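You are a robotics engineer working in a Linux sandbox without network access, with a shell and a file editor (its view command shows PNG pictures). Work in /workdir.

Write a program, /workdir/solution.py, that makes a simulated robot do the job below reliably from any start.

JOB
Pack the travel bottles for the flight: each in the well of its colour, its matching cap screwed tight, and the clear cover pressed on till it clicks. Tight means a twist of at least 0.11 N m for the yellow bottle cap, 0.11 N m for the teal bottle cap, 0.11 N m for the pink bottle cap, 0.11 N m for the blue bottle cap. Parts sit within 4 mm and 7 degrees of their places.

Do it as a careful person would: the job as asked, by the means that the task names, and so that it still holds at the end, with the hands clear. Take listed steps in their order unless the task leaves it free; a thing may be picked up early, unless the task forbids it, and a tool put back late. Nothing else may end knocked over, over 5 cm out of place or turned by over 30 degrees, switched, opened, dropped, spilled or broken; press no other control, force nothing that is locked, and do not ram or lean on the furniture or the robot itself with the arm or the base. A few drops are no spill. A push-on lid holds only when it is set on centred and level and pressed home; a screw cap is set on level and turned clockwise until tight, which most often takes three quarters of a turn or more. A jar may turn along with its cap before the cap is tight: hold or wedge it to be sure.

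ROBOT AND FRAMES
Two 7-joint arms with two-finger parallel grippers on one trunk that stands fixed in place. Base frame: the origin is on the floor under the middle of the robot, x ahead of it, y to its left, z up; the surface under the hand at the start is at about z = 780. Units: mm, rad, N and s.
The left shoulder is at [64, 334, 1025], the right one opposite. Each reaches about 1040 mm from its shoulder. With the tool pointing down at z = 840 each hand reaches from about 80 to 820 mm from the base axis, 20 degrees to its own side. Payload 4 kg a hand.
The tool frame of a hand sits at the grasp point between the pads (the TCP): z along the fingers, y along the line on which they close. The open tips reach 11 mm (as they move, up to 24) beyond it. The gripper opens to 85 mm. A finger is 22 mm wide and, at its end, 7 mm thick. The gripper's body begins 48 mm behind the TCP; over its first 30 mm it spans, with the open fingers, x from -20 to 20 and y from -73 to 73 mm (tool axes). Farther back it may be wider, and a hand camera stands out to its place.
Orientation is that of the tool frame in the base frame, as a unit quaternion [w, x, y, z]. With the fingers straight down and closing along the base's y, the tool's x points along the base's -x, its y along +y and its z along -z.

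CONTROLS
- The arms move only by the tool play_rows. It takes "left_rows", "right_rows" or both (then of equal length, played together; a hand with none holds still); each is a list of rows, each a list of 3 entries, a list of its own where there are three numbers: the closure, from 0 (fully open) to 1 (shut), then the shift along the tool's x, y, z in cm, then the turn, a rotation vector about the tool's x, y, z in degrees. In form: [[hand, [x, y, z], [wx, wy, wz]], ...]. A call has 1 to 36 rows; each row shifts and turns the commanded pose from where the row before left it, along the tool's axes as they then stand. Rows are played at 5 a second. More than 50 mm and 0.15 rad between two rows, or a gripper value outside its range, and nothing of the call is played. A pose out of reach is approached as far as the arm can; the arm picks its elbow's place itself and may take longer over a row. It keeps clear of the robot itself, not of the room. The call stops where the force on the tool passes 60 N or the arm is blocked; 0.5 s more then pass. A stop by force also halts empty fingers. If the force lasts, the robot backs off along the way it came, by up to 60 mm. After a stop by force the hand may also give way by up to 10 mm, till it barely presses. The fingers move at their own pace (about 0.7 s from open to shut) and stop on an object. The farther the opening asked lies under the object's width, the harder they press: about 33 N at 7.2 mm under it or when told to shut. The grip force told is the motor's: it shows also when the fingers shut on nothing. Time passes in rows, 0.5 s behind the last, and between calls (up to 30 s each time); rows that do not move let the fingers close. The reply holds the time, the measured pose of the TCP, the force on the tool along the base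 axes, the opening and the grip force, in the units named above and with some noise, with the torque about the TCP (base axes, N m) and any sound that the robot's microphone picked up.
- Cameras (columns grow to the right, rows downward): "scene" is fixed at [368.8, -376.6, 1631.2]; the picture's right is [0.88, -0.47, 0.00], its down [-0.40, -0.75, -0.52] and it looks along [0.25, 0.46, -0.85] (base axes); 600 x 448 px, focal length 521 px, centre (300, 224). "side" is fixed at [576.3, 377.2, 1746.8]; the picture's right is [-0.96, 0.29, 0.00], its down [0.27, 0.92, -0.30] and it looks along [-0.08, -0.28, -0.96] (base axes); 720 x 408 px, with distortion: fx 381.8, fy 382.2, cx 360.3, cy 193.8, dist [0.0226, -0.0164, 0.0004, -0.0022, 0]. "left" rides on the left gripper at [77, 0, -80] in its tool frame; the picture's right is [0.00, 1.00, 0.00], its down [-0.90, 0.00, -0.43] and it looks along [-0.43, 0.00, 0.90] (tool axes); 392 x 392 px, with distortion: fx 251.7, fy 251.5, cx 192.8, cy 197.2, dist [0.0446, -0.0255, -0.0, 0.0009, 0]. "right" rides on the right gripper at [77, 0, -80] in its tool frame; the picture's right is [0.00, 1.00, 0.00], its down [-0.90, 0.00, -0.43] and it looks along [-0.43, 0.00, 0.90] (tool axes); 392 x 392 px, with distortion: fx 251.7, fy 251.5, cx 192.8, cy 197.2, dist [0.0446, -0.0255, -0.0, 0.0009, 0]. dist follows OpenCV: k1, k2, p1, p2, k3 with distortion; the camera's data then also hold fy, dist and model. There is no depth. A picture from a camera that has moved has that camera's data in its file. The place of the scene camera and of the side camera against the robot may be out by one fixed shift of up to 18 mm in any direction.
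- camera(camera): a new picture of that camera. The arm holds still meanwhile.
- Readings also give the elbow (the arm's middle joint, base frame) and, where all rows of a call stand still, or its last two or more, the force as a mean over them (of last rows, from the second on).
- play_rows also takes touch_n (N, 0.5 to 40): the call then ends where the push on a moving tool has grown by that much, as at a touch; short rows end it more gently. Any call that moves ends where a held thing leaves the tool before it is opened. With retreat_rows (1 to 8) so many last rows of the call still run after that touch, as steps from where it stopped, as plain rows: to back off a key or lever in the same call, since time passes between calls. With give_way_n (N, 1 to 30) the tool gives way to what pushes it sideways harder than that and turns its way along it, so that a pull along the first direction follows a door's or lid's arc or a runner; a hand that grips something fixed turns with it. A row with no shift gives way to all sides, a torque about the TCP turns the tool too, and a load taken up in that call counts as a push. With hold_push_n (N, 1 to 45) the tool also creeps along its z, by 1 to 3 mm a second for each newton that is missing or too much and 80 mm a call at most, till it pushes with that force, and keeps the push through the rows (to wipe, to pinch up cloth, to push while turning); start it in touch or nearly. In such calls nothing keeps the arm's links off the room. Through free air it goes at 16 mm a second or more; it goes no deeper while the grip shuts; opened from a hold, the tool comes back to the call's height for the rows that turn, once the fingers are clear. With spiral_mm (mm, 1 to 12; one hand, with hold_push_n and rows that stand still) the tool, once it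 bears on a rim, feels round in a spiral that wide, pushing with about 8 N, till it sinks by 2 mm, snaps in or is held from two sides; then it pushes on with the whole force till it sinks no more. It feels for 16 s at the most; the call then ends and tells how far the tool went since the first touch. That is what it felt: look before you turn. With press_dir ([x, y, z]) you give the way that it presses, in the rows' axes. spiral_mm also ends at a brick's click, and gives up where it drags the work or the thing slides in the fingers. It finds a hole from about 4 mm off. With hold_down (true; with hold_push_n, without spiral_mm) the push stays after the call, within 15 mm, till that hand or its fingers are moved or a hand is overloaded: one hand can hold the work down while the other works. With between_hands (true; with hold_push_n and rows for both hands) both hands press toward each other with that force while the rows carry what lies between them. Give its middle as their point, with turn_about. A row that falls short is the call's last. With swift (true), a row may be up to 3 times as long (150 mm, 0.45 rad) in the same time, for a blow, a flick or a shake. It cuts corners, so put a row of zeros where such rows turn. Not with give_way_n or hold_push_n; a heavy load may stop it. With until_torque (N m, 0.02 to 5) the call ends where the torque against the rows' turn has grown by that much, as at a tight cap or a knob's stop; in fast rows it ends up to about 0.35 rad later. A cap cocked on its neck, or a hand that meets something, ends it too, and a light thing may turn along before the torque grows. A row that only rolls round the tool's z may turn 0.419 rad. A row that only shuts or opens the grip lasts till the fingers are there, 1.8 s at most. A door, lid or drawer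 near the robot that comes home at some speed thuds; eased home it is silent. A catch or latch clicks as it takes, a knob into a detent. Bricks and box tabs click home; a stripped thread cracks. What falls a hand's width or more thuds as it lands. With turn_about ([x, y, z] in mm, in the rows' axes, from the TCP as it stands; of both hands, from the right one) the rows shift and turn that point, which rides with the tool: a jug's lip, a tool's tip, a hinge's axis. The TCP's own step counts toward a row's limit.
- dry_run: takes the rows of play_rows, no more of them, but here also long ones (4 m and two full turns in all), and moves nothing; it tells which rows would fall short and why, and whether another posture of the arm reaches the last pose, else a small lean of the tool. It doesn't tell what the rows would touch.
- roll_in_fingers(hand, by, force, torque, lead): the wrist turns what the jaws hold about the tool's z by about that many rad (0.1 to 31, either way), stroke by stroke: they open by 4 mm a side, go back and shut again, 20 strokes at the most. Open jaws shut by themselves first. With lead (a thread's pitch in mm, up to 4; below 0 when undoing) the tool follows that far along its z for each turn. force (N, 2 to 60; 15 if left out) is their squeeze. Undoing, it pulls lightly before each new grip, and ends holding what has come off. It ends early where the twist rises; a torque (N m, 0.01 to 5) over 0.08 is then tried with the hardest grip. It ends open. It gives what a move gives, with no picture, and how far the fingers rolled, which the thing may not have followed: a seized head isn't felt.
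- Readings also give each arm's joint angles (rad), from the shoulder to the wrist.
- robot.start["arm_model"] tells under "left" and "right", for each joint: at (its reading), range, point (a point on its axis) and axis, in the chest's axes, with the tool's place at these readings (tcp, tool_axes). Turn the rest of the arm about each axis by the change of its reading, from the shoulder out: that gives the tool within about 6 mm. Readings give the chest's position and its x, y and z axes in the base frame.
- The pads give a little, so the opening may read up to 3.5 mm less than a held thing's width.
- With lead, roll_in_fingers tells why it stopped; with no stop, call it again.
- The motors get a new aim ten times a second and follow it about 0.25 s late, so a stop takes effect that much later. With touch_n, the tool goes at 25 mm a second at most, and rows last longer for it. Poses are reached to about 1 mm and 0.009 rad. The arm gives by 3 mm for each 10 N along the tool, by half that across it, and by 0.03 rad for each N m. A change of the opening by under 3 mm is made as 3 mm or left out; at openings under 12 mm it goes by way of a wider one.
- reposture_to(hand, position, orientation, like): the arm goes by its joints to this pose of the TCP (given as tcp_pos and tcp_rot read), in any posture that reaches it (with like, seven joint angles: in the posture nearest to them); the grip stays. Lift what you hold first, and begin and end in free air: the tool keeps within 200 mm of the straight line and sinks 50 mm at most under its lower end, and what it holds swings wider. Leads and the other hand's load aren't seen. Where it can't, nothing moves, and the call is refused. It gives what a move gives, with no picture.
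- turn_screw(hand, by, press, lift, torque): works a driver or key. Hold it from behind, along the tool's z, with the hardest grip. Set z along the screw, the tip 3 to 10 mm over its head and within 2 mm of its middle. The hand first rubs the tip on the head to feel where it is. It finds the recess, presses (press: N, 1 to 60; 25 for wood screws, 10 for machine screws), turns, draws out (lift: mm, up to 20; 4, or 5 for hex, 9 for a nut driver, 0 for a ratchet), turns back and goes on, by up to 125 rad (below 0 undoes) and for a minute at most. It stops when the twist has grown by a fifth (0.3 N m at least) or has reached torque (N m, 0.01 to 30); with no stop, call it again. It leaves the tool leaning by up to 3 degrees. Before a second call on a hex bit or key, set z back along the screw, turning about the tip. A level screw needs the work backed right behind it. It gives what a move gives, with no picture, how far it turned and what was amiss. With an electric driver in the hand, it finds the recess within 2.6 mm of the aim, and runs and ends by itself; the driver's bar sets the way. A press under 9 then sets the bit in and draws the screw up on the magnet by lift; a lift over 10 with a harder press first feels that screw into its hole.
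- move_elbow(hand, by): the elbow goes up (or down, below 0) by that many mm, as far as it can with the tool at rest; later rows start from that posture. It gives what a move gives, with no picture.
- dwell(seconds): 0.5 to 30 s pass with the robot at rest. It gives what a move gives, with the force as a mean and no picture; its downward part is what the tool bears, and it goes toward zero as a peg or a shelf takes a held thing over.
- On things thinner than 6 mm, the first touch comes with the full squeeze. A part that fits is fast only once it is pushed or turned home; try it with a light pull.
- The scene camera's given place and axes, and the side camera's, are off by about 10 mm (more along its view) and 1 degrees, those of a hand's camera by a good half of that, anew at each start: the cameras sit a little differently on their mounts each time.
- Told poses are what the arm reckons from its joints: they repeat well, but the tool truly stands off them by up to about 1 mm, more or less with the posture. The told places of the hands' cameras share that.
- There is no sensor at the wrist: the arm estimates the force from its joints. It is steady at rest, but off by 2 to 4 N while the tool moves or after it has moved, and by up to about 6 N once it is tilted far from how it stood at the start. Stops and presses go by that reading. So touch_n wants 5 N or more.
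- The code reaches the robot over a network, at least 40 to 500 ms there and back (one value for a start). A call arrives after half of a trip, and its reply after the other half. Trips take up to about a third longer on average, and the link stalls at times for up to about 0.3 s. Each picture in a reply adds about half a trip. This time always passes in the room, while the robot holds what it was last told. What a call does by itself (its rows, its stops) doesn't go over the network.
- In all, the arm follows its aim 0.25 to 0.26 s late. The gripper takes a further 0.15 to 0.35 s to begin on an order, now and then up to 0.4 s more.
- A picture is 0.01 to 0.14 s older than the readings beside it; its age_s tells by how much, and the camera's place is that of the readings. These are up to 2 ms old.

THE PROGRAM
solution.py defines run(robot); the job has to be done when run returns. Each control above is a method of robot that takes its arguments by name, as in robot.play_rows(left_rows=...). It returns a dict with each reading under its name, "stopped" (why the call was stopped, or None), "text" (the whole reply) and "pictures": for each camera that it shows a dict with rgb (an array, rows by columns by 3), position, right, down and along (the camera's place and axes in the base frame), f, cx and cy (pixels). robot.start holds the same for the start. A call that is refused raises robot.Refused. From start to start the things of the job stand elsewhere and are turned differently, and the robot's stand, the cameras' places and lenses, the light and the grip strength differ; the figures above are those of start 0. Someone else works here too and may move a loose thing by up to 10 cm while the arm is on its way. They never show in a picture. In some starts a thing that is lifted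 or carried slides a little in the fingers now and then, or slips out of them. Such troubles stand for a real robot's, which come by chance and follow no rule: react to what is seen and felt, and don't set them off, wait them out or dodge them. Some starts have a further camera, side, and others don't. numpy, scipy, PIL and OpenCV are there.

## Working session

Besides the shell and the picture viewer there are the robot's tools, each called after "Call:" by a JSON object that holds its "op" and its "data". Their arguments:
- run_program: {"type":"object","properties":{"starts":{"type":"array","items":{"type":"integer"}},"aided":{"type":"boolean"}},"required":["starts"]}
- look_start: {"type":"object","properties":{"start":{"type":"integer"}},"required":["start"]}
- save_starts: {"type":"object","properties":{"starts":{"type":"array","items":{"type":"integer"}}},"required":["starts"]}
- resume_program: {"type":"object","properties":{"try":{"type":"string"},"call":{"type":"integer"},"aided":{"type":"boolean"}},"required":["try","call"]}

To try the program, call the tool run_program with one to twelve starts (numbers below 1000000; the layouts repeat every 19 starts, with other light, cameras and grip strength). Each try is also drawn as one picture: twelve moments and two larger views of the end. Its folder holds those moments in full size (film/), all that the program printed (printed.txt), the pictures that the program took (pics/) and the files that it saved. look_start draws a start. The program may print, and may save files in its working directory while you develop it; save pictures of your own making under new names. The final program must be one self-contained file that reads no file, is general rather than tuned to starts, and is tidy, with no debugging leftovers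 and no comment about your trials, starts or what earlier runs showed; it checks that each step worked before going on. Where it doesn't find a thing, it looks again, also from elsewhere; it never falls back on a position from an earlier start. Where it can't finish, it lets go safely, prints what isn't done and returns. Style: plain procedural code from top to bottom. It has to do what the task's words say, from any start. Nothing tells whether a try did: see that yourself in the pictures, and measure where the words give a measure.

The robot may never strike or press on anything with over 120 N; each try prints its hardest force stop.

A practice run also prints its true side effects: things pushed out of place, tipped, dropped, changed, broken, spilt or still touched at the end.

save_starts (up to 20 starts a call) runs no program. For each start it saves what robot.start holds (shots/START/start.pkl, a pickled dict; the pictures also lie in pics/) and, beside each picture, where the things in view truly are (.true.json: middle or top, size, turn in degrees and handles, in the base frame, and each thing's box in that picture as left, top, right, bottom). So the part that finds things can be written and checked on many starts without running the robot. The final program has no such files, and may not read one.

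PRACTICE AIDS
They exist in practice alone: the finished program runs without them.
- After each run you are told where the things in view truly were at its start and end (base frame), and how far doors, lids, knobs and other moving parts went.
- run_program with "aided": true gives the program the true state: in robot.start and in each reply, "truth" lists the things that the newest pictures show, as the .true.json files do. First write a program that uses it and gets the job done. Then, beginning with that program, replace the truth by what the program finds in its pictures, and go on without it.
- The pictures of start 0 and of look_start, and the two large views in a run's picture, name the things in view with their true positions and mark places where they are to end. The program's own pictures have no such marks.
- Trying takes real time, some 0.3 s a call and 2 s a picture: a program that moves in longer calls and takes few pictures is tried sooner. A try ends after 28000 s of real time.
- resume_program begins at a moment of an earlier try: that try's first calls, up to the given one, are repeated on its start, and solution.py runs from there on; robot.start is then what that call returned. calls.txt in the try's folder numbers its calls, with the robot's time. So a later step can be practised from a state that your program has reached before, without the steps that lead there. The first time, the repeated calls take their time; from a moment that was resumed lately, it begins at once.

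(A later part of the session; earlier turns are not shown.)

```bash
cd /workdir/src; wc -l *.py; cat build.sh; cat z_debug.py
```

```text
  130 a_head.py
  269 b_vision.py
  332 c_motion.py
  431 d_task.py
    9 ed.py
   15 t_aim.py
   13 t_cover.py
   18 t_cross.py
   18 t_drop.py
   17 t_flip.py
    5 t_resume.py
   90 z_debug.py
 1347 total
#!/bin/sh
cd /workdir/src
if [ "$1" = final ]; then cat a_head.py b_vision.py c_motion.py d_task.py > ../solution.py
else cat a_head.py b_vision.py c_motion.py d_task.py z_debug.py "$@" > ../solution.py; fi
python -m py_compile ../solution.py && wc -l ../solution.py


# ================= development wrapper (not part of the final program)
import pickle, time, traceback, functools
np.set_printoptions(precision=1, suppress=True, linewidth=200)
DBG = SimpleNamespace(calls=0, log=None, truth={}, shots=[], job=None, troubles=[], felt=[], depth=0)
def say(*a):
    j = DBG.job
    print(f"{DBG.calls:3d} {j.readings['t'] if j else 0:6.1f}", *a, file=DBG.log, flush=True)
def _short(n): w = n.split(); return w[-1] if w[-1] in ('caddy', 'cover') else w[0] + ' ' + w[-1]
def terr(name, pose):
    t = DBG.truth.get(name); s = f"{pose[:3, 3]} tilt {tilt(pose):.1f} yaw {heading(pose[:3, 0]):.1f}"
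    return s + (f" ERR {pose[:3, 3] - t['centre']} T{t['tilt']} y{t['yaw']}" if t else '')
def wrap(fn):
    def deco(w):
        globals()[fn] = functools.partial(w, globals()[fn]); return w
    return deco
@wrap('order')
def _(f, job, control, **kw):
    DBG.job = job; r = f(job, control, **kw); DBG.calls += 1; h = job.hand
    for t in r.get('truth') or []:
        if 'centre' in t and control == 'camera': DBG.truth[_short(t['name'])] = t
    if control == 'dry_run':
        if 'would fall' in r['text']: say('  DRY', r['text'][-150:])
    elif control != 'camera':
        x = {k: v for k, v in kw.items() if not k.endswith('_rows') and control == 'play_rows'}
        odd = [f'{k}={v}' for k, v in r.items() if 'reach' in k or k == 'heard' or 'short' in k]
        say('   .', h[0], len(kw.get(h + '_rows', [])), x or '', coordinates(job, h, tool(job)), 'w', r[h + '_opening'], 'F', np.array(r[h + '_ft_force']), 'Mz', r[h + '_wrist_torque'][2], 'q', np.array(r[h + '_joint angles']), (r['stopped'] or '')[:24], *odd)
    return r
@wrap('look')
def _(f, job):
    v = f(job)
    DBG.shots.append(dict(call=DBG.calls, view={k: x for k, x in v.items() if k != 'maps'}, cast=job.cast[job.hand], tool=tool(job), load=job.load, grip=job.grip, things=dict(job.things), inside=list(job.inside), truth=dict(DBG.truth), level=job.level, by=[s.name for s in traceback.extract_stack()[-9:-1] if s.name != '_']))
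    say('   picture', len(DBG.shots) - 1); return v
@wrap('best_pose')
def _(f, view, name, c, *a, **k):
    s, p = f(view, name, c, *a, **k)
    if p is not None and s > .3: say('  srv' if any(t.name == 'search_overview' for t in traceback.extract_stack()) else '  see', name, f'{s:.2f}', terr(name, p) if p is not None else '')
    return s, p
@wrap('followed')
def _(f, view, name, pose, *a):
    p = f(view, name, pose, *a); say('  follow', name, f'{likeness(view, name, p)[0]:.2f}', (p - pose)[:3, 3], terr(name, p)); return p
@wrap('measure_grip')
def _(f, job, view):
    g = job.grip; f(job, view); d = job.grip @ inv(g); p = tool(job) @ job.grip
    say('  grip', job.load, 'shift', (job.grip - g)[:3, 3], 'turn', Rotation.from_matrix(d[:3, :3]).as_rotvec(degrees=True), f'{likeness(view, job.load, p)[0]:.2f}', terr(job.load, p))
@wrap('neck_of')
def _(f, job, view, name):
    p = f(job, view, name); say('  neck', (p - home(job, name))[:3, 3], f"{likeness(view, 'mouth', raised(p, -44.5))[0]:.2f}", terr(colour_of(name) + ' bottle', raised(p, -44.5))); return p
@wrap('reposture')
def _(f, job): say('  REPOSTURE', np.array(job.readings[job.hand + '_joint angles'])); f(job)
@wrap('lower')
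def _(f, job, goal, *a, **k):
    c = DBG.calls; f(job, goal, *a, **k); say('  lowered', job.load, (tool(job) @ job.grip - goal)[:3, 3], 'FELT' * (DBG.calls - c > 2))
    if DBG.calls - c > 2: DBG.felt.append(f'{c}{job.load[-6:]}')
@wrap('plan')
def _(f, job, name, start, goals, leans, *a):
    t = time.process_time(); r = f(job, name, start, goals, leans, *a)
    if leans == (45, -45): return r
    say('  plan', name, len(goals), f'{time.process_time() - t:.1f}s', r and (r[0], coordinates(job, r[0], job.things[name] @ r[1]), coordinates(job, r[0], r[2] @ r[3]))); return r
@wrap('calibrate')
def _(f, job, hand): r = f(job, hand); say('  mount', hand, job.mount[hand][:3, 3], Rotation.from_matrix(job.mount[hand][:3, :3]).as_rotvec(degrees=True), terr('caddy', job.things['caddy'])); return r
@wrap('persist')
def _(f, job, step, subject):
    def logged(job, subject):
        say('STEP', subject)
        pickle.dump({k: ([{a: b for a, b in o.items() if a != 'maps'} for o in v] if k == 'overview' else v) for k, v in vars(job).items() if k != 'robot'}, open(f'state{DBG.calls}.pkl', 'wb'))
        return step(job, subject)
    return f(job, logged, subject)
def _init(self, text): Exception.__init__(self, text); self.text = text
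def _note(self, text):
    Exception.__init__(self, text)
    if 'within reach' not in text: say('TROUBLE', text); DBG.troubles.append(f'{DBG.calls}:{text[4:44]}')
    if len(DBG.troubles) >= MAX_TROUBLES: raise KeyboardInterrupt
Trouble.__init__ = _note
MAX_TROUBLES = 7
@wrap('run')
def _(f, robot):
    DBG.log = open('log.txt', 'w')
    try: (globals().get('test') or f)(robot)
    except KeyboardInterrupt: print('aborted')
    except BaseException: say(traceback.format_exc()); print(traceback.format_exc()[-120:])
    pickle.dump(DBG.shots, open('shots.pkl', 'wb'))
    print('inside', len(DBG.job.inside), 'calls', DBG.calls, 'pics', len(DBG.shots), 'cpu', round(time.process_time()), [t for k, t in enumerate(DBG.troubles) if t != 'D' and t[4:] not in [u[4:] for u in DBG.troubles[:k]]], len(DBG.troubles), DBG.felt)
_run = run
def run(robot): _run(robot)
def restore(robot, path):
    job = SimpleNamespace(robot=robot, **pickle.load(open(path, 'rb'))); job.readings.update(robot.start); job.tried = defaultdict(list)
    job.overview = [dict(v, maps=colour_maps(v['rgb'], job.cast[v['hand']])) for v in job.overview]
    DBG.job = job; DBG.calls = int(path.split('state')[-1][:-4]); return job
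```

```bash
cd /workdir/src; cat a_head.py b_vision.py
```

```text
"""Pack the travel bottles: bottles into their wells, caps screwed tight, cover clicked on.

Lengths are mm and angles degrees. A pose is a 4 x 4 matrix in the base frame; the frame of a
thing sits in the middle of its box, z up.
"""
from collections import defaultdict
from contextlib import suppress
from itertools import product
from types import SimpleNamespace

import cv2
import numpy as np
from numpy.linalg import inv, norm
from scipy.ndimage import maximum_filter1d
from scipy.spatial.transform import Rotation


class Trouble(Exception):
    """A step did not work out."""


# ---------------------------------------------------------------- geometry

def rigid(shift=(0, 0, 0), turn=(0, 0, 0)):
    """Pose from a shift and a rotation vector."""
    pose = np.eye(4)
    pose[:3, :3] = cv2.Rodrigues(np.radians(np.array(turn, float)))[0]
    pose[:3, 3] = shift
    return pose


def posed(place, yaw=0, tip=0):
    """Pose of a thing that is turned by yaw and tipped toward its own x."""
    return rigid(place, (0, 0, yaw)) @ rigid(turn=(0, tip, 0))


def apply(pose, points):
    return np.asarray(points) @ pose[:3, :3].T + pose[:3, 3]


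def raised(pose, by):
    return rigid((0, 0, by)) @ pose


def angle_between(a, b):
    return np.degrees(np.arccos(np.clip(np.dot(a, b) / (norm(a) * norm(b)), -1, 1)))


def tilt(pose):
    return angle_between(pose[:3, 2], (0, 0, 1))


def heading(vector):
    return np.degrees(np.arctan2(vector[1], vector[0]))


def rings(*levels, x=0):
    """Corner points of rounded rectangles, each given as (length, width, radius, z)."""
    arc = np.radians(np.add.outer([0, 90, 180, 270], np.linspace(0, 90, 9))).ravel()
    side = np.repeat([[1, 1], [-1, 1], [-1, -1], [1, -1]], 9, axis=0)
    return np.vstack([np.c_[side[:, 0] * (length / 2 - radius) + radius * np.cos(arc) + x,
                            side[:, 1] * (width / 2 - radius) + radius * np.sin(arc),
                            np.full(len(arc), z)] for length, width, radius, z in levels])


def discs(diameter, *heights):
    return rings(*[(diameter, diameter, diameter / 2, z) for z in heights])


# ---------------------------------------------------------------- the things

WELLS = {'yellow': -84, 'teal': -28, 'pink': 28, 'blue': 84}    # along the caddy's x
SIZE = {'caddy': (244, 70, 32), 'cover': (240, 68, 127), 'bottle': (36, 36, 90), 'cap': (29, 29, 20)}
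TABLE_HEIGHT, BOARD_THICKNESS = 780, 9
BOTTLE_BODY = rings((29, 29, 2, -45), (36, 36, 4, -42), (36, 36, 4, 21), (20.5, 20.5, 4, 29.5))
BOTTLE_NECK = np.vstack([discs(16.7, 29.5, 42), discs(15.5, 45)])
CAP_BODY = discs(28.9, -10, 9.7)
CADDY_PLATE = rings((244, 70, 1, -16), (244, 70, 1, -8))
COVER_HANDLE = rings((60, 14, 5, 36.5), (56, 12, 5, 63.5))
SOLIDS = {'bottle': [BOTTLE_BODY, BOTTLE_NECK], 'cap': [CAP_BODY],
          'caddy': [rings((244, 70, 1, -16), (232, 58, 1, 16))],
          'cover': [rings((240, 68, 8, -63.5), (240, 68, 8, 36.5)), COVER_HANDLE]}

# Per colour: its hue in the opponent plane, the hue's relative spread, and the saturations over
# which a pixel comes to count as a pale bottle and as a vivid cap or well.
SHADES = {'yellow': (80, .11, (.05, .17), (.40, .80)), 'teal': (212, .40, (.03, .18), (.25, .60)),
          'pink': (-12, .40, (.01, .11), (.17, .36)), 'blue': (249, .17, (.11, .23), (.28, .55))}
OPPONENT = np.float32([[1, -1, 0], [1, 1, -2]] / np.sqrt([[2], [6]]))
FELT_TINT = np.float32([-.025, -.09])


def kind_of(name):
    return name.split()[-1]


def colour_of(name):
    return name.split()[0]


def seat(name):
    """Where a thing belongs, in the caddy's frame; a cap as it lies on the neck before it is turned."""
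    return rigid((WELLS.get(colour_of(name), 0), 0, {'bottle': 37, 'cap': 81.5, 'cover': 55.5}[kind_of(name)]))


def outlines_of(name):
    """Convex parts whose outlines show a thing: (points, map, sign of the step inward or 0 for any edge)."""
    colour, kind = colour_of(name), kind_of(name)
    if name == 'held bottle':
        return [(BOTTLE_BODY, 'light', 0), (BOTTLE_NECK, 'light', 0)]
    if kind == 'bottle':
        return [(BOTTLE_BODY, name, 1), (BOTTLE_NECK, name, 1)]
    if kind == 'cap':
        return [(CAP_BODY, name, 1)]
    if kind == 'mouth':
        return [(discs(3.6, 45), 'light', -1)]
    if kind == 'bore':
        return [(discs(19, -10), 'shade', -1)]
    if kind == 'cover':
        return [(rings((240, 68, 7, 33.5), (240, 68, 7, 36)), 'light', 1),
                (rings((240.5, 68.5, 7, -63.5), (240.5, 68.5, 7, -56)), 'light', 1), (COVER_HANDLE, 'light', 1)]
    return [(rings(level, x=x), colour + ' rim', sign) for colour, x in WELLS.items()
            for level, sign in (((48, 48, 7, 16), 1), ((38.4, 38.4, 4, 13.6), -1))]


def creases_of(name):
    """Edges within a thing's outline. They show or not, as the light falls, and only aid the fit."""
    return {'bottle': outlines_of('mouth'), 'cap': [(discs(28.8, 9.7), 'shade', 0)],
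            'caddy': [(CADDY_PLATE, 'light', 1)]}.get(kind_of(name), [])


# ---------------------------------------------------------------- pictures

def ramp(value, zero, one):
    return np.clip((value - zero) / (one - zero), 0, 1)


def colour_cast(pictures):
    """A camera's tint, taken from the commonest greyish colour that it sees: the felt."""
    small = np.vstack([cv2.resize(p['rgb'], (49, 49), interpolation=cv2.INTER_AREA) for p in pictures])
    logs = np.log(small.reshape(-1, 3) + 6.)
    tints, felt = logs @ OPPONENT.T, FELT_TINT
    for spread in (.15, .1, .1, .06, .06, .04, .04):
        weight = np.exp(-.5 * ((tints - felt) ** 2).sum(1) / spread ** 2) * (logs.mean(1) > 3.7) + 1e-9
        felt = weight @ tints / weight.sum()
    return np.float32(felt - FELT_TINT)


def colour_maps(rgb, cast):
    """Maps in which each kind of outline shows as a step of about 1."""
    smooth = cv2.GaussianBlur(np.float32(rgb), (0, 0), .7)
    logs = np.log(smooth + 6) - cast @ OPPONENT
    tint = logs @ OPPONENT.T
    maps = {'light': 1.5 * logs.min(2), 'shade': 1.5 * logs.max(2), 'tint': tint}
    for colour, (hue, spread, pale, vivid) in SHADES.items():
        along, across = np.float32(rigid(turn=(0, 0, hue))[:2, :2].T)
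        saturation = tint @ along
        match = ramp(abs(tint @ across) / (.012 + spread * abs(saturation)), 1.5, .6)
        maps[colour + ' cap'] = match * ramp(saturation, *vivid)
        maps[colour + ' rim'] = match * ramp(saturation, pale[1], vivid[1]) * smooth.max(2) / np.median(smooth)
        tinted = match * ramp(saturation, *pale) * ramp(smooth.max(2), 25, 50) * ramp(smooth[..., 0], 255, 248)
        maps[colour + ' bottle'] = tinted * (1 - maps[colour + ' cap']) + .5 * maps['light']
        maps[colour] = cv2.medianBlur(tinted * (1 - cv2.dilate(maps[colour + ' cap'], None, iterations=2)), 5)
    return maps


def camera_pose(picture):
    pose = rigid(picture['position'])
    pose[:3, :3] = Rotation.from_matrix(np.c_[picture['right'], picture['down'], picture['along']]).as_matrix()
    return pose


def pixels(view, pose, points):
    """Where the points of a thing at this pose show in a view."""
    seen = apply(view['from_base'] @ pose, points)
    flat = seen[..., :2] / np.maximum(seen[..., 2:], 5)
    r2 = np.minimum((flat ** 2).sum(-1, keepdims=True), 1.5)
    k1, k2, p1, p2 = view.get('dist', np.zeros(5))[:4]
    flat = flat * (1 + k1 * r2 + k2 * r2 ** 2 + 2 * (flat @ [p2, p1])[..., None]) + r2 * [p2, p1]
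    return flat * [view['f'], view.get('fy', view['f'])] + [view['cx'], view['cy']]


def point_at(view, pixel, z):
    """The point at height z that shows at a pixel."""
    lens = np.array([[view['f'], 0, view['cx']], [0, view.get('fy', view['f']), view['cy']], [0, 0, 1]])
    flat = cv2.undistortPoints(np.float64([[pixel]]), lens, np.float64(view.get('dist', np.zeros(5))))
    eye = inv(view['from_base'])
    ray = eye[:3, :3] @ np.append(flat, 1)
    return eye[:3, 3] + ray * (z - eye[2, 3]) / min(ray[2], -.05)


def sample(image, at):
    return cv2.remap(image, np.float32(at), None, cv2.INTER_LINEAR, borderMode=cv2.BORDER_REPLICATE)


def silhouette(view, pose, solids, grown=0):
    mask = np.zeros(view['rgb'].shape[:2], np.uint8)
    for solid in solids:
        cv2.fillConvexPoly(mask, cv2.convexHull(np.int32(pixels(view, pose, solid).round())), 1)
    return cv2.dilate(mask, None, iterations=grown)


def seated(caddy, names):
    return {name: caddy @ seat(name) for name in names}


def behind(view, things):
    """The view with the given things counted among what hides the sight."""
    masks = [silhouette(view, pose, SOLIDS[kind_of(name)], 3) for name, pose in things.items()]
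    return dict(view, hidden=np.max(masks + [view['hidden']], axis=0))


def traces(view, pose, parts, most=200):
    """Per part, samples along its outline: (points, pixels, outward normals, which are in sight)."""
    corners = [np.float32(pixels(view, pose, points)) for points, _, _ in parts]
    for (points, _, _), at in zip(parts, corners):
        seen = apply(view['from_base'] @ pose, points)
        first = cv2.convexHull(np.float32(seen[:, :2] / np.maximum(seen[:, 2:], 5)), returnPoints=False).ravel()
        second = np.roll(first, -1)
        side = at[second] - at[first]
        length = norm(side, axis=1) + 1e-6
        ends = np.cumsum(length)
        stops = np.linspace(0, ends[-1], int(np.clip(ends[-1] / 2.5, 16, most)), endpoint=False)
        k = np.searchsorted(ends, stops + 1e-3).clip(0, len(ends) - 1)
        share = ((ends[k] - stops) / length[k])[:, None]
        on = points[first[k]] * share + points[second[k]] * (1 - share)
        where = pixels(view, pose, on)
        visible = sample(view['hidden'], where[None])[0] == 0
        if np.ptp(points[:, 2]) == 0:
            visible &= inv(view['from_base'] @ pose)[2, 3] / points[0, 2] > 1
        if points is BOTTLE_BODY or points is BOTTLE_NECK:
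            other = cv2.convexHull(corners[points is BOTTLE_BODY])
            visible &= [cv2.pointPolygonTest(other, tuple(pixel), True) < -1 for pixel in where]
        yield on, where, (side[:, ::-1] * [1, -1] / length[:, None])[k], visible


def likeness(view, name, pose, shifts=np.zeros((1, 2))):
    """How much of a thing's outline shows (up to 1), for each shift of it in the picture."""
    parts, total, count = outlines_of(name), np.zeros(len(shifts)), 1e-6
    for (_, key, sign), (_, at, out, visible) in zip(parts, traces(view, pose, parts, 44)):
        count += visible.sum() + .25 * sample(view['hidden'], at[None]).sum()
        if visible.any():
            at, out, image = at[visible] + shifts[:, None], 2.5 * out[visible], view['maps'][key]
            total += np.tanh(4 * sign * (sample(image, at - out) - sample(image, at + out))).sum(1)
    return total / count


def edges_near(view, pose, parts, reach):
    """The nearest fitting edge across each outline sample: rows of point, normal, offset, weight."""
    found, steps = [np.zeros((0, 7))], np.arange(-2 * reach - 1, 2 * reach + 1.1, .5)
    middles = steps[2:-2]
    for (_, key, sign), (on, at, out, visible) in zip(parts, traces(view, pose, parts)):
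        across = at[:, None] + steps[:, None] * out[:, None]
        profile, colours = sample(view['maps'][key], across), np.float32(sample(view['rgb'], across))
        change = norm(colours[:, :-4] - colours[:, 4:], axis=2)
        fall = np.maximum(sign * (profile[:, :-4] - profile[:, 4:]), 0)
        fall = fall if sign else change / (colours[:, 2:-2].mean(2) + 10)
        best = (fall * np.exp(-.5 * (middles / reach) ** 2)).argmax(1)
        peak = change ** 4 * (abs(middles - middles[best, None]) < 2.1) + 1e-6
        offset = (at * out).sum(1) + peak @ middles / peak.sum(1)
        found.append(np.c_[on, out, offset, ramp(fall[np.arange(len(at)), best], .05, .35)][visible])
    return np.vstack(found)


def fit(views, name, poses_for, spread, reach=4, guide=None):
    """Fit a thing's edges. poses_for(x) gives its pose for each view; x is expected within spread."""
    parts, x, stiffness = outlines_of(name) + creases_of(name), np.zeros(len(spread)), np.float64(spread) ** -2
    for reach in np.geomspace(reach, 1.3, 7):
        edges = [edges_near(view, pose, parts, reach) for view, pose in zip(views, guide or poses_for(x))]

        def misses(x):
            return np.concatenate([(pixels(view, pose, e[:, :3]) * e[:, 3:5]).sum(1) - e[:, 5]
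                                   for view, pose, e in zip(views, poses_for(x), edges)])

        miss, trust = misses(x), .5 * np.concatenate([e[:, 6] for e in edges])
        slope = np.array([(misses(x + nudge) - miss) / .01 for nudge in .01 * np.eye(len(x))])
        weight = trust / reach ** 2
        for _ in range(6):
            pull = slope * weight
            step = -np.linalg.solve(pull @ slope.T + np.diag(stiffness), pull @ miss + stiffness * x)
            weight = trust / (1 + ((miss + step @ slope) / (.4 * reach)) ** 2)
        x, guide = x + step, None
    return x, 2 * weight.sum() / (len(weight) + 1)


def refined(views, name, pose, spread, frame=None, reach=4):
    """The pose fitted to the views; spread bounds its shift and turn along the axes of frame."""
    frame = rigid(pose[:3, 3]) if frame is None else frame
    local = inv(frame) @ pose

    def poses_for(x):
        return [frame @ rigid(x[:3], x[3:]) @ local] * len(views)

    x, agreement = fit(views, name, poses_for, spread, reach)
    return agreement, poses_for(x)[0]


def slid(view, name, pose, reach):
    """(likeness, pose) after the best level shift of a thing by up to reach."""
    distance = norm((view['from_base'] @ pose)[:3, 3])
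    steps = np.arange(0, min(reach * view['f'] / distance, 60), 2.)
    shifts = np.array(list(product(np.r_[steps, -steps[1:]], repeat=2)))
    scores = likeness(view, name, pose, shifts)
    middle = np.vstack([points for points, _, _ in outlines_of(name)]).mean(0)
    place = apply(pose, middle)
    target = point_at(view, pixels(view, pose, middle) + shifts[scores.argmax()], place[2])
    return scores.max(), rigid(target - place) @ pose


def followed(view, name, pose, reach, spread, contents=()):
    """The exact pose of a thing that should be within reach of the given one."""
    pose = slid(view, name, pose, reach)[1]
    pose = refined([behind(view, seated(pose, contents))], name, pose, spread, reach=3)[1]
    if likeness(view, name, pose)[0] < (.25 if contents else .4):
        raise Trouble(f'the {name} does not show where it should')
    return pose


def spots(view, image, size, z, count):
    """Points at height z where an image has its strongest blobs of about this size."""
    sigma = .3 * size * view['f'] / (inv(view['from_base'])[2, 3] - z)
    blobs = cv2.GaussianBlur(image, (0, 0), sigma) - cv2.GaussianBlur(image, (0, 0), 2.5 * sigma)
    blobs = blobs * (1 - view['hidden'])
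    rows, columns = np.nonzero((blobs == cv2.dilate(blobs, np.ones((15, 15)))) & (blobs > .04))
    return [point_at(view, (columns[k], rows[k]), z) for k in np.argsort(-blobs[rows, columns])[:count]]


def covers(view, level, roll, height):
    """Guesses for the cover, rolled this far, with its white handle at this height."""
    white = view['maps']['light'] - 4 * norm(view['maps']['tint'] - FELT_TINT / 2, axis=2)
    return [(posed(handle, yaw) @ rigid(turn=(roll, 0, 0)) @ rigid((0, 0, -55)), 22)
            for handle in spots(view, np.maximum(white, np.percentile(white, 65)), 24, level + height, 6)
            for yaw in range(0, 360 if roll else 180, 3)]


def guesses(view, name, level):
    """Ways in which a thing may rest where the view shows its colour: (pose, reach of the search)."""
    kind, maps = kind_of(name), view['maps']
    if kind == 'caddy':
        return [(posed(at, yaw) @ rigid((-WELLS['pink'], 0, -16)), 24)
                for at in spots(view, maps['pink rim'], 60, level + 32, 3) for yaw in range(0, 360, 4)]
    if kind == 'cover':
        return covers(view, level, 0, 118) + covers(view, level, 90, 34)
    level -= BOARD_THICKNESS / 2
    if kind == 'cap':
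        rests = [(0, 0)] + list(product(range(0, 360, 45), (24, 90)))
        return [(posed(at, yaw, tip), 8) for at in spots(view, maps[name], 30, level + 12, 3) for yaw, tip in rests]
    pale = maps[colour_of(name)] * (1 - maps[colour_of(name) + ' cap'])
    return ([(posed(at, yaw), 25) for at in spots(view, pale, 40, level + 50, 4) for yaw in range(0, 90, 15)]
            + [(posed(at, yaw, 90), 40) for at in spots(view, pale, 40, level + 18, 4) for yaw in range(0, 360, 12)])


def tumbled(view, name, level):
    """Guesses for the cover or a bottle that has fallen across the caddy or against something."""
    if name == 'cover':
        return covers(view, level, 12, 122) + covers(view, level, 101, 23)
    return [(posed(at, yaw, tip), 45) for tip, height in ((25, 55), (45, 42), (70, 50), (90, 50), (70, 28), (115, 36))
            for at in spots(view, view['maps'][colour_of(name)], 40, level + height, 2) for yaw in range(0, 360, 12)]


# How far a fit may shift a guess along x, y, z and turn it about them.
FREEDOM = {'caddy': (20, 20, .3, .01, .01, 5), 'cover': (20, 20, 3, .5, .5, 5),
           'bottle': (20, 20, 4, 1, 1, 15), 'cap': (20, 20, 4, .3, .3, 15), 'tumbled': (20, 20, 10, 10, 10, 15)}


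def credit(view, name, pose):
    """Up to 1, as a thing at this pose would be in sight and has its own colour there."""
    kind, colour, maps = kind_of(name), colour_of(name), view['maps']
    rim = np.vstack([at for _, at, _, _ in traces(view, pose, outlines_of(name))])
    in_sight = ramp(sample(view['hidden'], rim[None]).mean(), .6, .15)
    inside = silhouette(view, pose, SOLIDS[kind]) > view['hidden']
    if colour not in WELLS or not inside.any():
        return in_sight
    if kind == 'cap':
        return in_sight * ramp(maps[name][inside].mean(), .2, .5)
    around = silhouette(view, pose, SOLIDS[kind], 8) > silhouette(view, pose, SOLIDS[kind], 2)
    own = maps[colour][inside].mean()
    rival = max([maps[other][inside].mean() for other in WELLS if other != colour])
    brighter = ramp(maps['light'][inside] - np.median(maps['light'][around]), 0, .4)
    filled = np.maximum(maps[colour][inside], brighter).mean() - maps[colour][around].mean() / 2
    return in_sight * ramp(own - rival, 0, .1) * ramp(filled, .3, .7)


def best_pose(view, name, candidates, contents=(), spread=None):
    """(score, pose) of the best of several guesses, each slid and the leading ones fitted."""
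    ranked = sorted((slid(view, name, *guess) for guess in candidates), key=lambda result: -result[0])
    ranked = [(score, pose) for score, pose in ranked[:40] if score > .3 and credit(view, name, pose) > .3]
    results = [(0, None)]
    for _, pose in ranked[:3] + [result for result in ranked[3:13] if result[0] > ranked[0][0] - .08]:
        agreement, pose = refined([behind(view, seated(pose, contents))], name, pose, spread or FREEDOM[kind_of(name)])
        results.append((credit(view, name, pose) * (agreement + likeness(view, name, pose)[0]) / 2, pose))
    return max(results, key=lambda result: result[0])


def right_way_up(view, cap, before):
    """A cap's pose, turned over if its bore shows on top. On its side, it faces as it did before."""
    return max((cap, cap @ rigid(turn=(180, 0, 0))),
               key=lambda pose: 4 * likeness(view, 'bore', pose)[0] + pose[2, 2] + .3 * pose[:3, 2] @ before[:3, 2])
```

```bash
cd /workdir/src; cat c_motion.py
```

```text
# ---------------------------------------------------------------- the arms

SIDES = {'left': 1, 'right': -1}
UPPER_ARM, FOREARM, WRIST_TO_TCP = 421, 314, 309.5
REACH = np.array([265, 722])            # of the wrist from the shoulder
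HAND_CAMERA = np.array([77, 0, -80])    # in the tool frame
POINTING_DOWN = rigid(turn=(180, 0, 0))
FULLY_OPEN = 85


def tool_pose(place, yaw=0, lean=0):
    """Tool pointing down, its camera toward yaw, its tip leaning that way by lean."""
    return posed(place, yaw, -lean) @ POINTING_DOWN


def order(job, control, **arguments):
    """Call one of the robot's controls and keep its readings."""
    try:
        reply = getattr(job.robot, control)(**arguments)
    except job.robot.Refused as refusal:
        raise Trouble(f'{control} was refused: {refusal}')
    job.readings.update(reply)
    return reply


def tool(job):
    pose = rigid(job.readings[job.hand + '_tcp_pos'])
    pose[:3, :3] = Rotation.from_quat(np.roll(job.readings[job.hand + '_tcp_rot'], -1)).as_matrix()
    return pose


def shoulder(job, hand):
    return np.add(job.readings['chest position'], (60, 330 * SIDES[hand], 0))


def nearest_hand(job, place):
    return min(SIDES, key=lambda hand: norm(shoulder(job, hand) - place) - 60 * (hand == job.hand))


def wrist(job, hand, pose):
    """The wrist as seen from the shoulder."""
    return apply(pose, (0, 0, -WRIST_TO_TCP)) - shoulder(job, hand)


def in_reach(job, hand, pose):
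    return REACH[0] < norm(wrist(job, hand, pose)) < REACH[1]


def wrist_bend(job, hand, pose):
    """The angle between the forearm and the tool, with the elbow up."""
    arm = wrist(job, hand, pose)
    cosine = (FOREARM ** 2 + arm @ arm - UPPER_ARM ** 2) / (2 * FOREARM * norm(arm))
    slope = angle_between(arm, (0, 0, 1)) + np.degrees(np.arccos(np.clip(cosine, -1, 1)))
    return angle_between(posed((0, 0, 0), heading(arm), slope)[:3, 2], pose[:3, 2])


def leaned_into_reach(job, pose):
    """The pose, with the tool leaned about its TCP as little as its reach takes."""
    away = pose[:3, 3] - shoulder(job, job.hand)
    cosines = (away @ away + WRIST_TO_TCP ** 2 - REACH ** 2) / (2 * norm(away) * WRIST_TO_TCP)
    angle = angle_between(pose[:3, 2], away)
    excess = angle - np.clip(angle, *np.degrees(np.arccos(cosines.clip(-1, 1))))
    axis = np.cross(pose[:3, 2], away) @ pose[:3, :3]
    return pose @ rigid(turn=excess * axis / norm(axis))


def coordinates(job, hand, pose):
    """Place and yaw, pitch and roll of a tool pose, the yaw on the wrist's side of its end stop."""
    yaw, pitch, roll = Rotation.from_matrix((pose @ POINTING_DOWN)[:3, :3]).as_euler('ZYX', degrees=True)
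    ahead = heading(wrist(job, hand, pose))
    return np.r_[pose[:3, 3], ahead + (yaw - ahead + 180) % 360 - 180, pitch, roll]


def way(job, start, end, step, turn=7.5):
    """Reachable tool poses from start on to end, each at most a row from the one before."""
    first, last = coordinates(job, job.hand, start), coordinates(job, job.hand, end)
    fewest = int(max(norm((last - first)[:3]) / step, norm((last - first)[3:]) / turn)) + 1
    for count in range(fewest, 4 * fewest + 4):
        poses = [leaned_into_reach(job, posed(at[:3], at[3], at[4]) @ rigid(turn=(180 + at[5], 0, 0)))
                 for at in np.linspace(first, last, count + 1)[1:]]
        if all(norm(row(a, b, 0)[2]) < turn + .5 for a, b in zip([start] + poses, poses)):
            break
    return poses


def ways(job, stops, step=42):
    return [pose for start, end in zip(stops, stops[1:]) for pose in way(job, start, end, step)]


def row(start, end, width):
    change = inv(start) @ end
    return [1 - width / FULLY_OPEN, (change[:3, 3] / 10).tolist(),
            Rotation.from_matrix(change[:3, :3]).as_rotvec(degrees=True).tolist()]


def rows_through(job, stops, rest=0, step=42):
    """The rows that lead the working hand through these poses, as arguments for one call each."""
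    poses = [tool(job)] + ways(job, [tool(job), *stops], step)
    poses += poses[-1:] * rest
    rows = [row(a, b, job.width[job.hand]) for a, b in zip(poses, poses[1:])]
    return [{job.hand + '_rows': rows[first:first + 36]} for first in range(0, len(rows), 36)]


def move(job, *stops, width=None, rest=0, step=42, **watch):
    """Take the working hand through these poses. A stop that was not watched for is trouble."""
    job.width[job.hand] = width or job.width[job.hand]
    for rows in rows_through(job, stops, rest, step):
        reply = order(job, 'play_rows', **rows, **watch)
        if reply['stopped'] and not (watch and 'asked' in reply['stopped']):
            raise Trouble(reply['stopped'])
        if reply['stopped']:
            return reply
    if stops and 'out of reach' in reply['text'] and norm((tool(job) - stops[-1])[:3, 3]) > 3:
        raise Trouble('the arm fell short of its aim')
    return reply


def pressed(job, pose, depth):
    """The aim that presses straight down from a pose: the arm gives way upward and a little outward."""
    outward = (pose[:3, 3] - shoulder(job, job.hand)) * (1, 1, 0)
    return rigid(-.2 * depth * outward / norm(outward)) @ raised(pose, -depth)


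def hand_balls(width):
    """The gripper with its camera and wrist as balls in the tool frame: rows of x, y, z, radius."""
    finger = [(x, width / 2 + 5, z, 7) for x in (-5, 5) for z in (12, 0, -12)]
    finger += [(0, width / 2 + 8, -30, 14), (0, width / 8 + 41, -62, 22)]
    body = [(0, 0, -95, 42), (0, 0, -140, 45), (0, 0, -190, 50), (0, 0, -250, 55), (80, 0, -92, 30), (55, 0, -115, 25)]
    return np.vstack([finger, np.multiply(finger, (1, -1, 1, 1)), body])


def underside(pose, balls):
    return (apply(pose, balls[:, :3])[:, 2] - balls[:, 3]).min()


def clearance(job, pose, balls, apart_from):
    """The least gap between balls that ride on a pose and the known things."""
    centres, gaps = apply(pose, balls[:, :3]), [np.inf]
    for name, at in {**job.things, **seated(job.things.get('caddy'), job.inside)}.items():
        if name != apart_from:
            local = (centres - at[:3, 3]) @ at[:3, :3]
            gaps += [(norm(local - local.clip(solid.min(0), solid.max(0)), axis=1) - balls[:, 3]).min()
                     for solid in SOLIDS[kind_of(name)]]
    return min(gaps)


def clear_height(job, pose):
    """The least height at which the tool, posed like this, passes over everything with its load."""
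    balls = hand_balls(job.width[job.hand])
    if job.load:
        box = list(product(*[np.linspace(-size / 2, size / 2, size // 25 + 2) for size in SIZE[kind_of(job.load)]]))
        balls = np.vstack([balls, np.c_[apply(job.grip, box), np.zeros(len(box))]])
    pose = raised(pose, job.level + (18 if job.load else 140) - underside(pose, balls))
    while clearance(job, pose, balls, job.load) < 14:
        pose = raised(pose, 10)
    return pose[2, 3]


def route(job, goal):
    """Stops that lead over the things to a pose. A load stays low, going around them if it can."""
    start, routes = tool(job), []
    x, y = (start - goal)[:2, 3]
    for detour in [], [rigid((x, 0, 0)) @ goal], [rigid((0, y, 0)) @ goal]:
        poses = [start] + ways(job, [start, *detour, goal])
        heights = maximum_filter1d([clear_height(job, pose) for pose in poses], 3)
        if not job.load:
            heights = np.maximum(heights.max(), np.linspace(start[2, 3], goal[2, 3], len(poses)))
        routes.append(((heights - heights.min() + 10).sum(), poses, heights))
    _, poses, heights = min(routes, key=lambda option: option[0])
    return [raised(pose, height - pose[2, 3]) for pose, height in zip(poses, heights)] + [goal]


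def travel(job, goal, width=None):
    """Go to a pose over the top of things, by way of a fresh posture where this one will not do."""
    for _ in range(2):
        trials = (order(job, 'dry_run', **rows) for rows in rows_through(job, route(job, goal))[:1])
        if wound_up(job) or any('would fall short' in trial['text'] for trial in trials):
            reposture(job)
        *over, goal = route(job, goal)
        if width and width != job.width[job.hand]:
            move(job, over.pop(0))
        move(job, *over, goal, width=width, rest=1)
        if not wound_up(job):
            break


def wound_up(job):
    """Whether the shoulder or wrist of an empty hand has swung round toward the end of its range."""
    return not job.load and any(np.abs(job.readings[job.hand + '_joint angles'][0:5:2]) > (1.7, 1.7, 2.2))


def parking(job):
    return tool_pose(shoulder(job, job.hand) + (430, 150 * SIDES[job.hand], 75))


def reposture(job):
    """Rise, and park by the joints, with the elbow up and the wrist in mid range."""
    pose, (x, y, z, yaw, _, _) = parking(job), coordinates(job, job.hand, tool(job))
    with suppress(Trouble):
        move(job, tool_pose((x, y, max(z, pose[2, 3])), yaw))
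    with suppress(Trouble):
        order(job, 'reposture_to', hand=job.hand, position=pose[:3, 3].tolist(), like=[0, .3, 0, 1.3, 0, 1.5, 0],
              orientation=np.roll(Rotation.from_matrix(pose[:3, :3]).as_quat(), 1).tolist())


def use(job, hand):
    """Make this the working hand; the other one waits at its side."""
    if hand != job.hand:
        travel(job, parking(job), FULLY_OPEN)
    job.hand = hand


# ---------------------------------------------------------------- looking

SEEN = {'caddy': .3, 'cover': .5, 'bottle': .5, 'cap': .5}  # the score from which a thing counts as found


def look(job):
    """A view from the working hand: its picture, maps and camera, and what its fingers hide."""
    picture = order(job, 'camera', camera=job.hand)['pictures'][job.hand]
    if job.hand not in job.cast:
        job.cast[job.hand] = colour_cast([picture, job.robot.start['pictures'].get(job.hand, picture)])
    view = mounted(job, dict(picture, hand=job.hand, maps=colour_maps(picture['rgb'], job.cast[job.hand])))
    half, back = job.readings[job.hand + '_opening'] / 2, 9 if job.load else -11
    fingers = [np.array(list(product((back, front), (side * half, side * (half + thick)), along)))
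               for side in (-1, 1)
               for front, thick, along in ((11, 12, (-18, 21 - half ** 2 / 180)), (14, 40, (-50, -16)))]
    border = np.pad(np.zeros(np.subtract(picture['rgb'].shape[:2], 6), np.uint8), 3, constant_values=1)
    return dict(view, hidden=silhouette(view, tool(job), fingers, 3) | border)


def mounted(job, view):
    return dict(view, from_base=inv(camera_pose(view) @ job.mount[view['hand']]))


def look_at(job, point, distance, yaw=0, lean=17):
    """Look at a point, which shows just clear of the fingers; the default lean looks straight down."""
    travel(job, tool_pose(point, yaw, lean) @ rigid(-HAND_CAMERA - distance * np.array([-.29, 0, .957])), FULLY_OPEN)
    return look(job)


def locate(job, view, name, candidates):
    """Note where the view shows a thing, if it does."""
    kind = kind_of(name)
    score, pose = best_pose(view, name, candidates, job.inside if kind == 'caddy' else ())
    if score < {'bottle': .8, 'cover': .65}.get(kind, 0):
        other = best_pose(view, name, tumbled(view, name, job.level), spread=FREEDOM['tumbled'])
        score, pose = other if other[0] > max(score, SEEN[kind]) + .08 else (score, pose)
    if score > SEEN[kind]:
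        job.things[name] = right_way_up(view, pose, job.things[name]) if kind == 'cap' else pose
    return score > SEEN[kind]


def survey(job):
    """Look over the whole table."""
    job.overview = []
    for hand in sorted(SIDES, key=lambda hand: hand != job.hand):
        use(job, hand)
        for x, y in (680, 70), (470, 70), (470, 340), (680, 320):
            job.overview.append(look_at(job, (x + job.aside, (y + job.aside) * SIDES[hand], job.level), 410))
    job.aside = 60 - job.aside


def search_overview(job, name):
    """Note where the last survey shows a thing best, if it does."""
    views = [mounted(job, view) for view in job.overview]
    score, pose = max((best_pose(view, name, guesses(view, name, job.level)) for view in views),
                      key=lambda result: result[0])
    if score > SEEN[kind_of(name)]:
        job.things[name] = pose
    return score > SEEN[kind_of(name)]


def calibrate(job, hand):
    """Find how the hand's camera sits on its mount, from views of the caddy from several sides."""
    use(job, hand)
    views, sightings, side = [], [], SIDES[hand]
    for short, *sight in ((-40, 310, 0, 17), (0, 240, -75 * side, 15), (0, 250, 50 * side, 5), (0, 270, 0, 38),
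                          (130, 290, 0, 17), (0, 220, 0, 5)):
        views.append(look_at(job, job.things['caddy'][:3, 3] - (short, 0, 0), *sight))
        rough = slid(views[-1], 'caddy', job.things['caddy'], 45)[1]
        sightings.append(refined(views[-1:], 'caddy', rough, (20, 20, 20, 1, 1, 5), reach=6)[1])

    def mount(x):
        return job.mount[hand] @ rigid(x[:3], x[3:6])

    def caddy(x):
        return job.things['caddy'] @ posed(x[6:9], x[9])

    def apparent(x):
        return [inv(view['from_base']) @ inv(camera_pose(view) @ mount(x)) @ caddy(x) for view in views]

    x, _ = fit(views, 'caddy', apparent, (10, 10, 15, 1, 1, 1, 30, 30, 30, 5), guide=sightings)
    if min(likeness(view, 'caddy', pose)[0] for view, pose in zip(views, apparent(x))) < .65:
        raise Trouble(f'the views of the {hand} camera disagree')
    job.mount[hand], job.things['caddy'] = mount(x), caddy(x)
    job.level = job.things['caddy'][2, 3] - SIZE['caddy'][2] / 2
    return True


def home(job, name):
    return job.things['caddy'] @ seat(name)


def is_home(job, name):
    off = inv(home(job, name)) @ job.things[name]
    return norm(off[:2, 3]) < 4.5 and -9 < off[2, 3] < 4 and tilt(off) < 7


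def sighted(job, name, place):
    """Look straight down on a place; note where the thing is, if it shows."""
    use(job, nearest_hand(job, place))
    view = look_at(job, (place[0], place[1], job.level), 340 if name == 'cover' else 275)
    alike = [colour + ' bottle' for colour in WELLS] if kind_of(name) == 'bottle' else [name]
    candidates = [(job.things[name], 15)] + [(home(job, part), 6) for part in alike if part != 'caddy']
    return locate(job, view, name, candidates + guesses(view, name, job.level))


def find(job, name):
    """Get a fresh pose of a thing: from over its last place, else from around, else by a survey."""
    places = [job.things[name][:3, 3] + (x, y, 0) for x, y in ((0, 0), (-100, 0), (0, 120), (0, -120), (70, 0))
              if name in job.things]
    place = next((place for place in places if sighted(job, name, place)), None)
    if place is None:
        survey(job)
        if not search_overview(job, name):
            raise Trouble(f'the {name} is not to be seen')
    if place is None or norm((job.things[name][:3, 3] - place)[:2]) > 25:
        if not sighted(job, name, job.things[name][:3, 3]):
            raise Trouble(f'the {name} is not to be seen from close by')
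```

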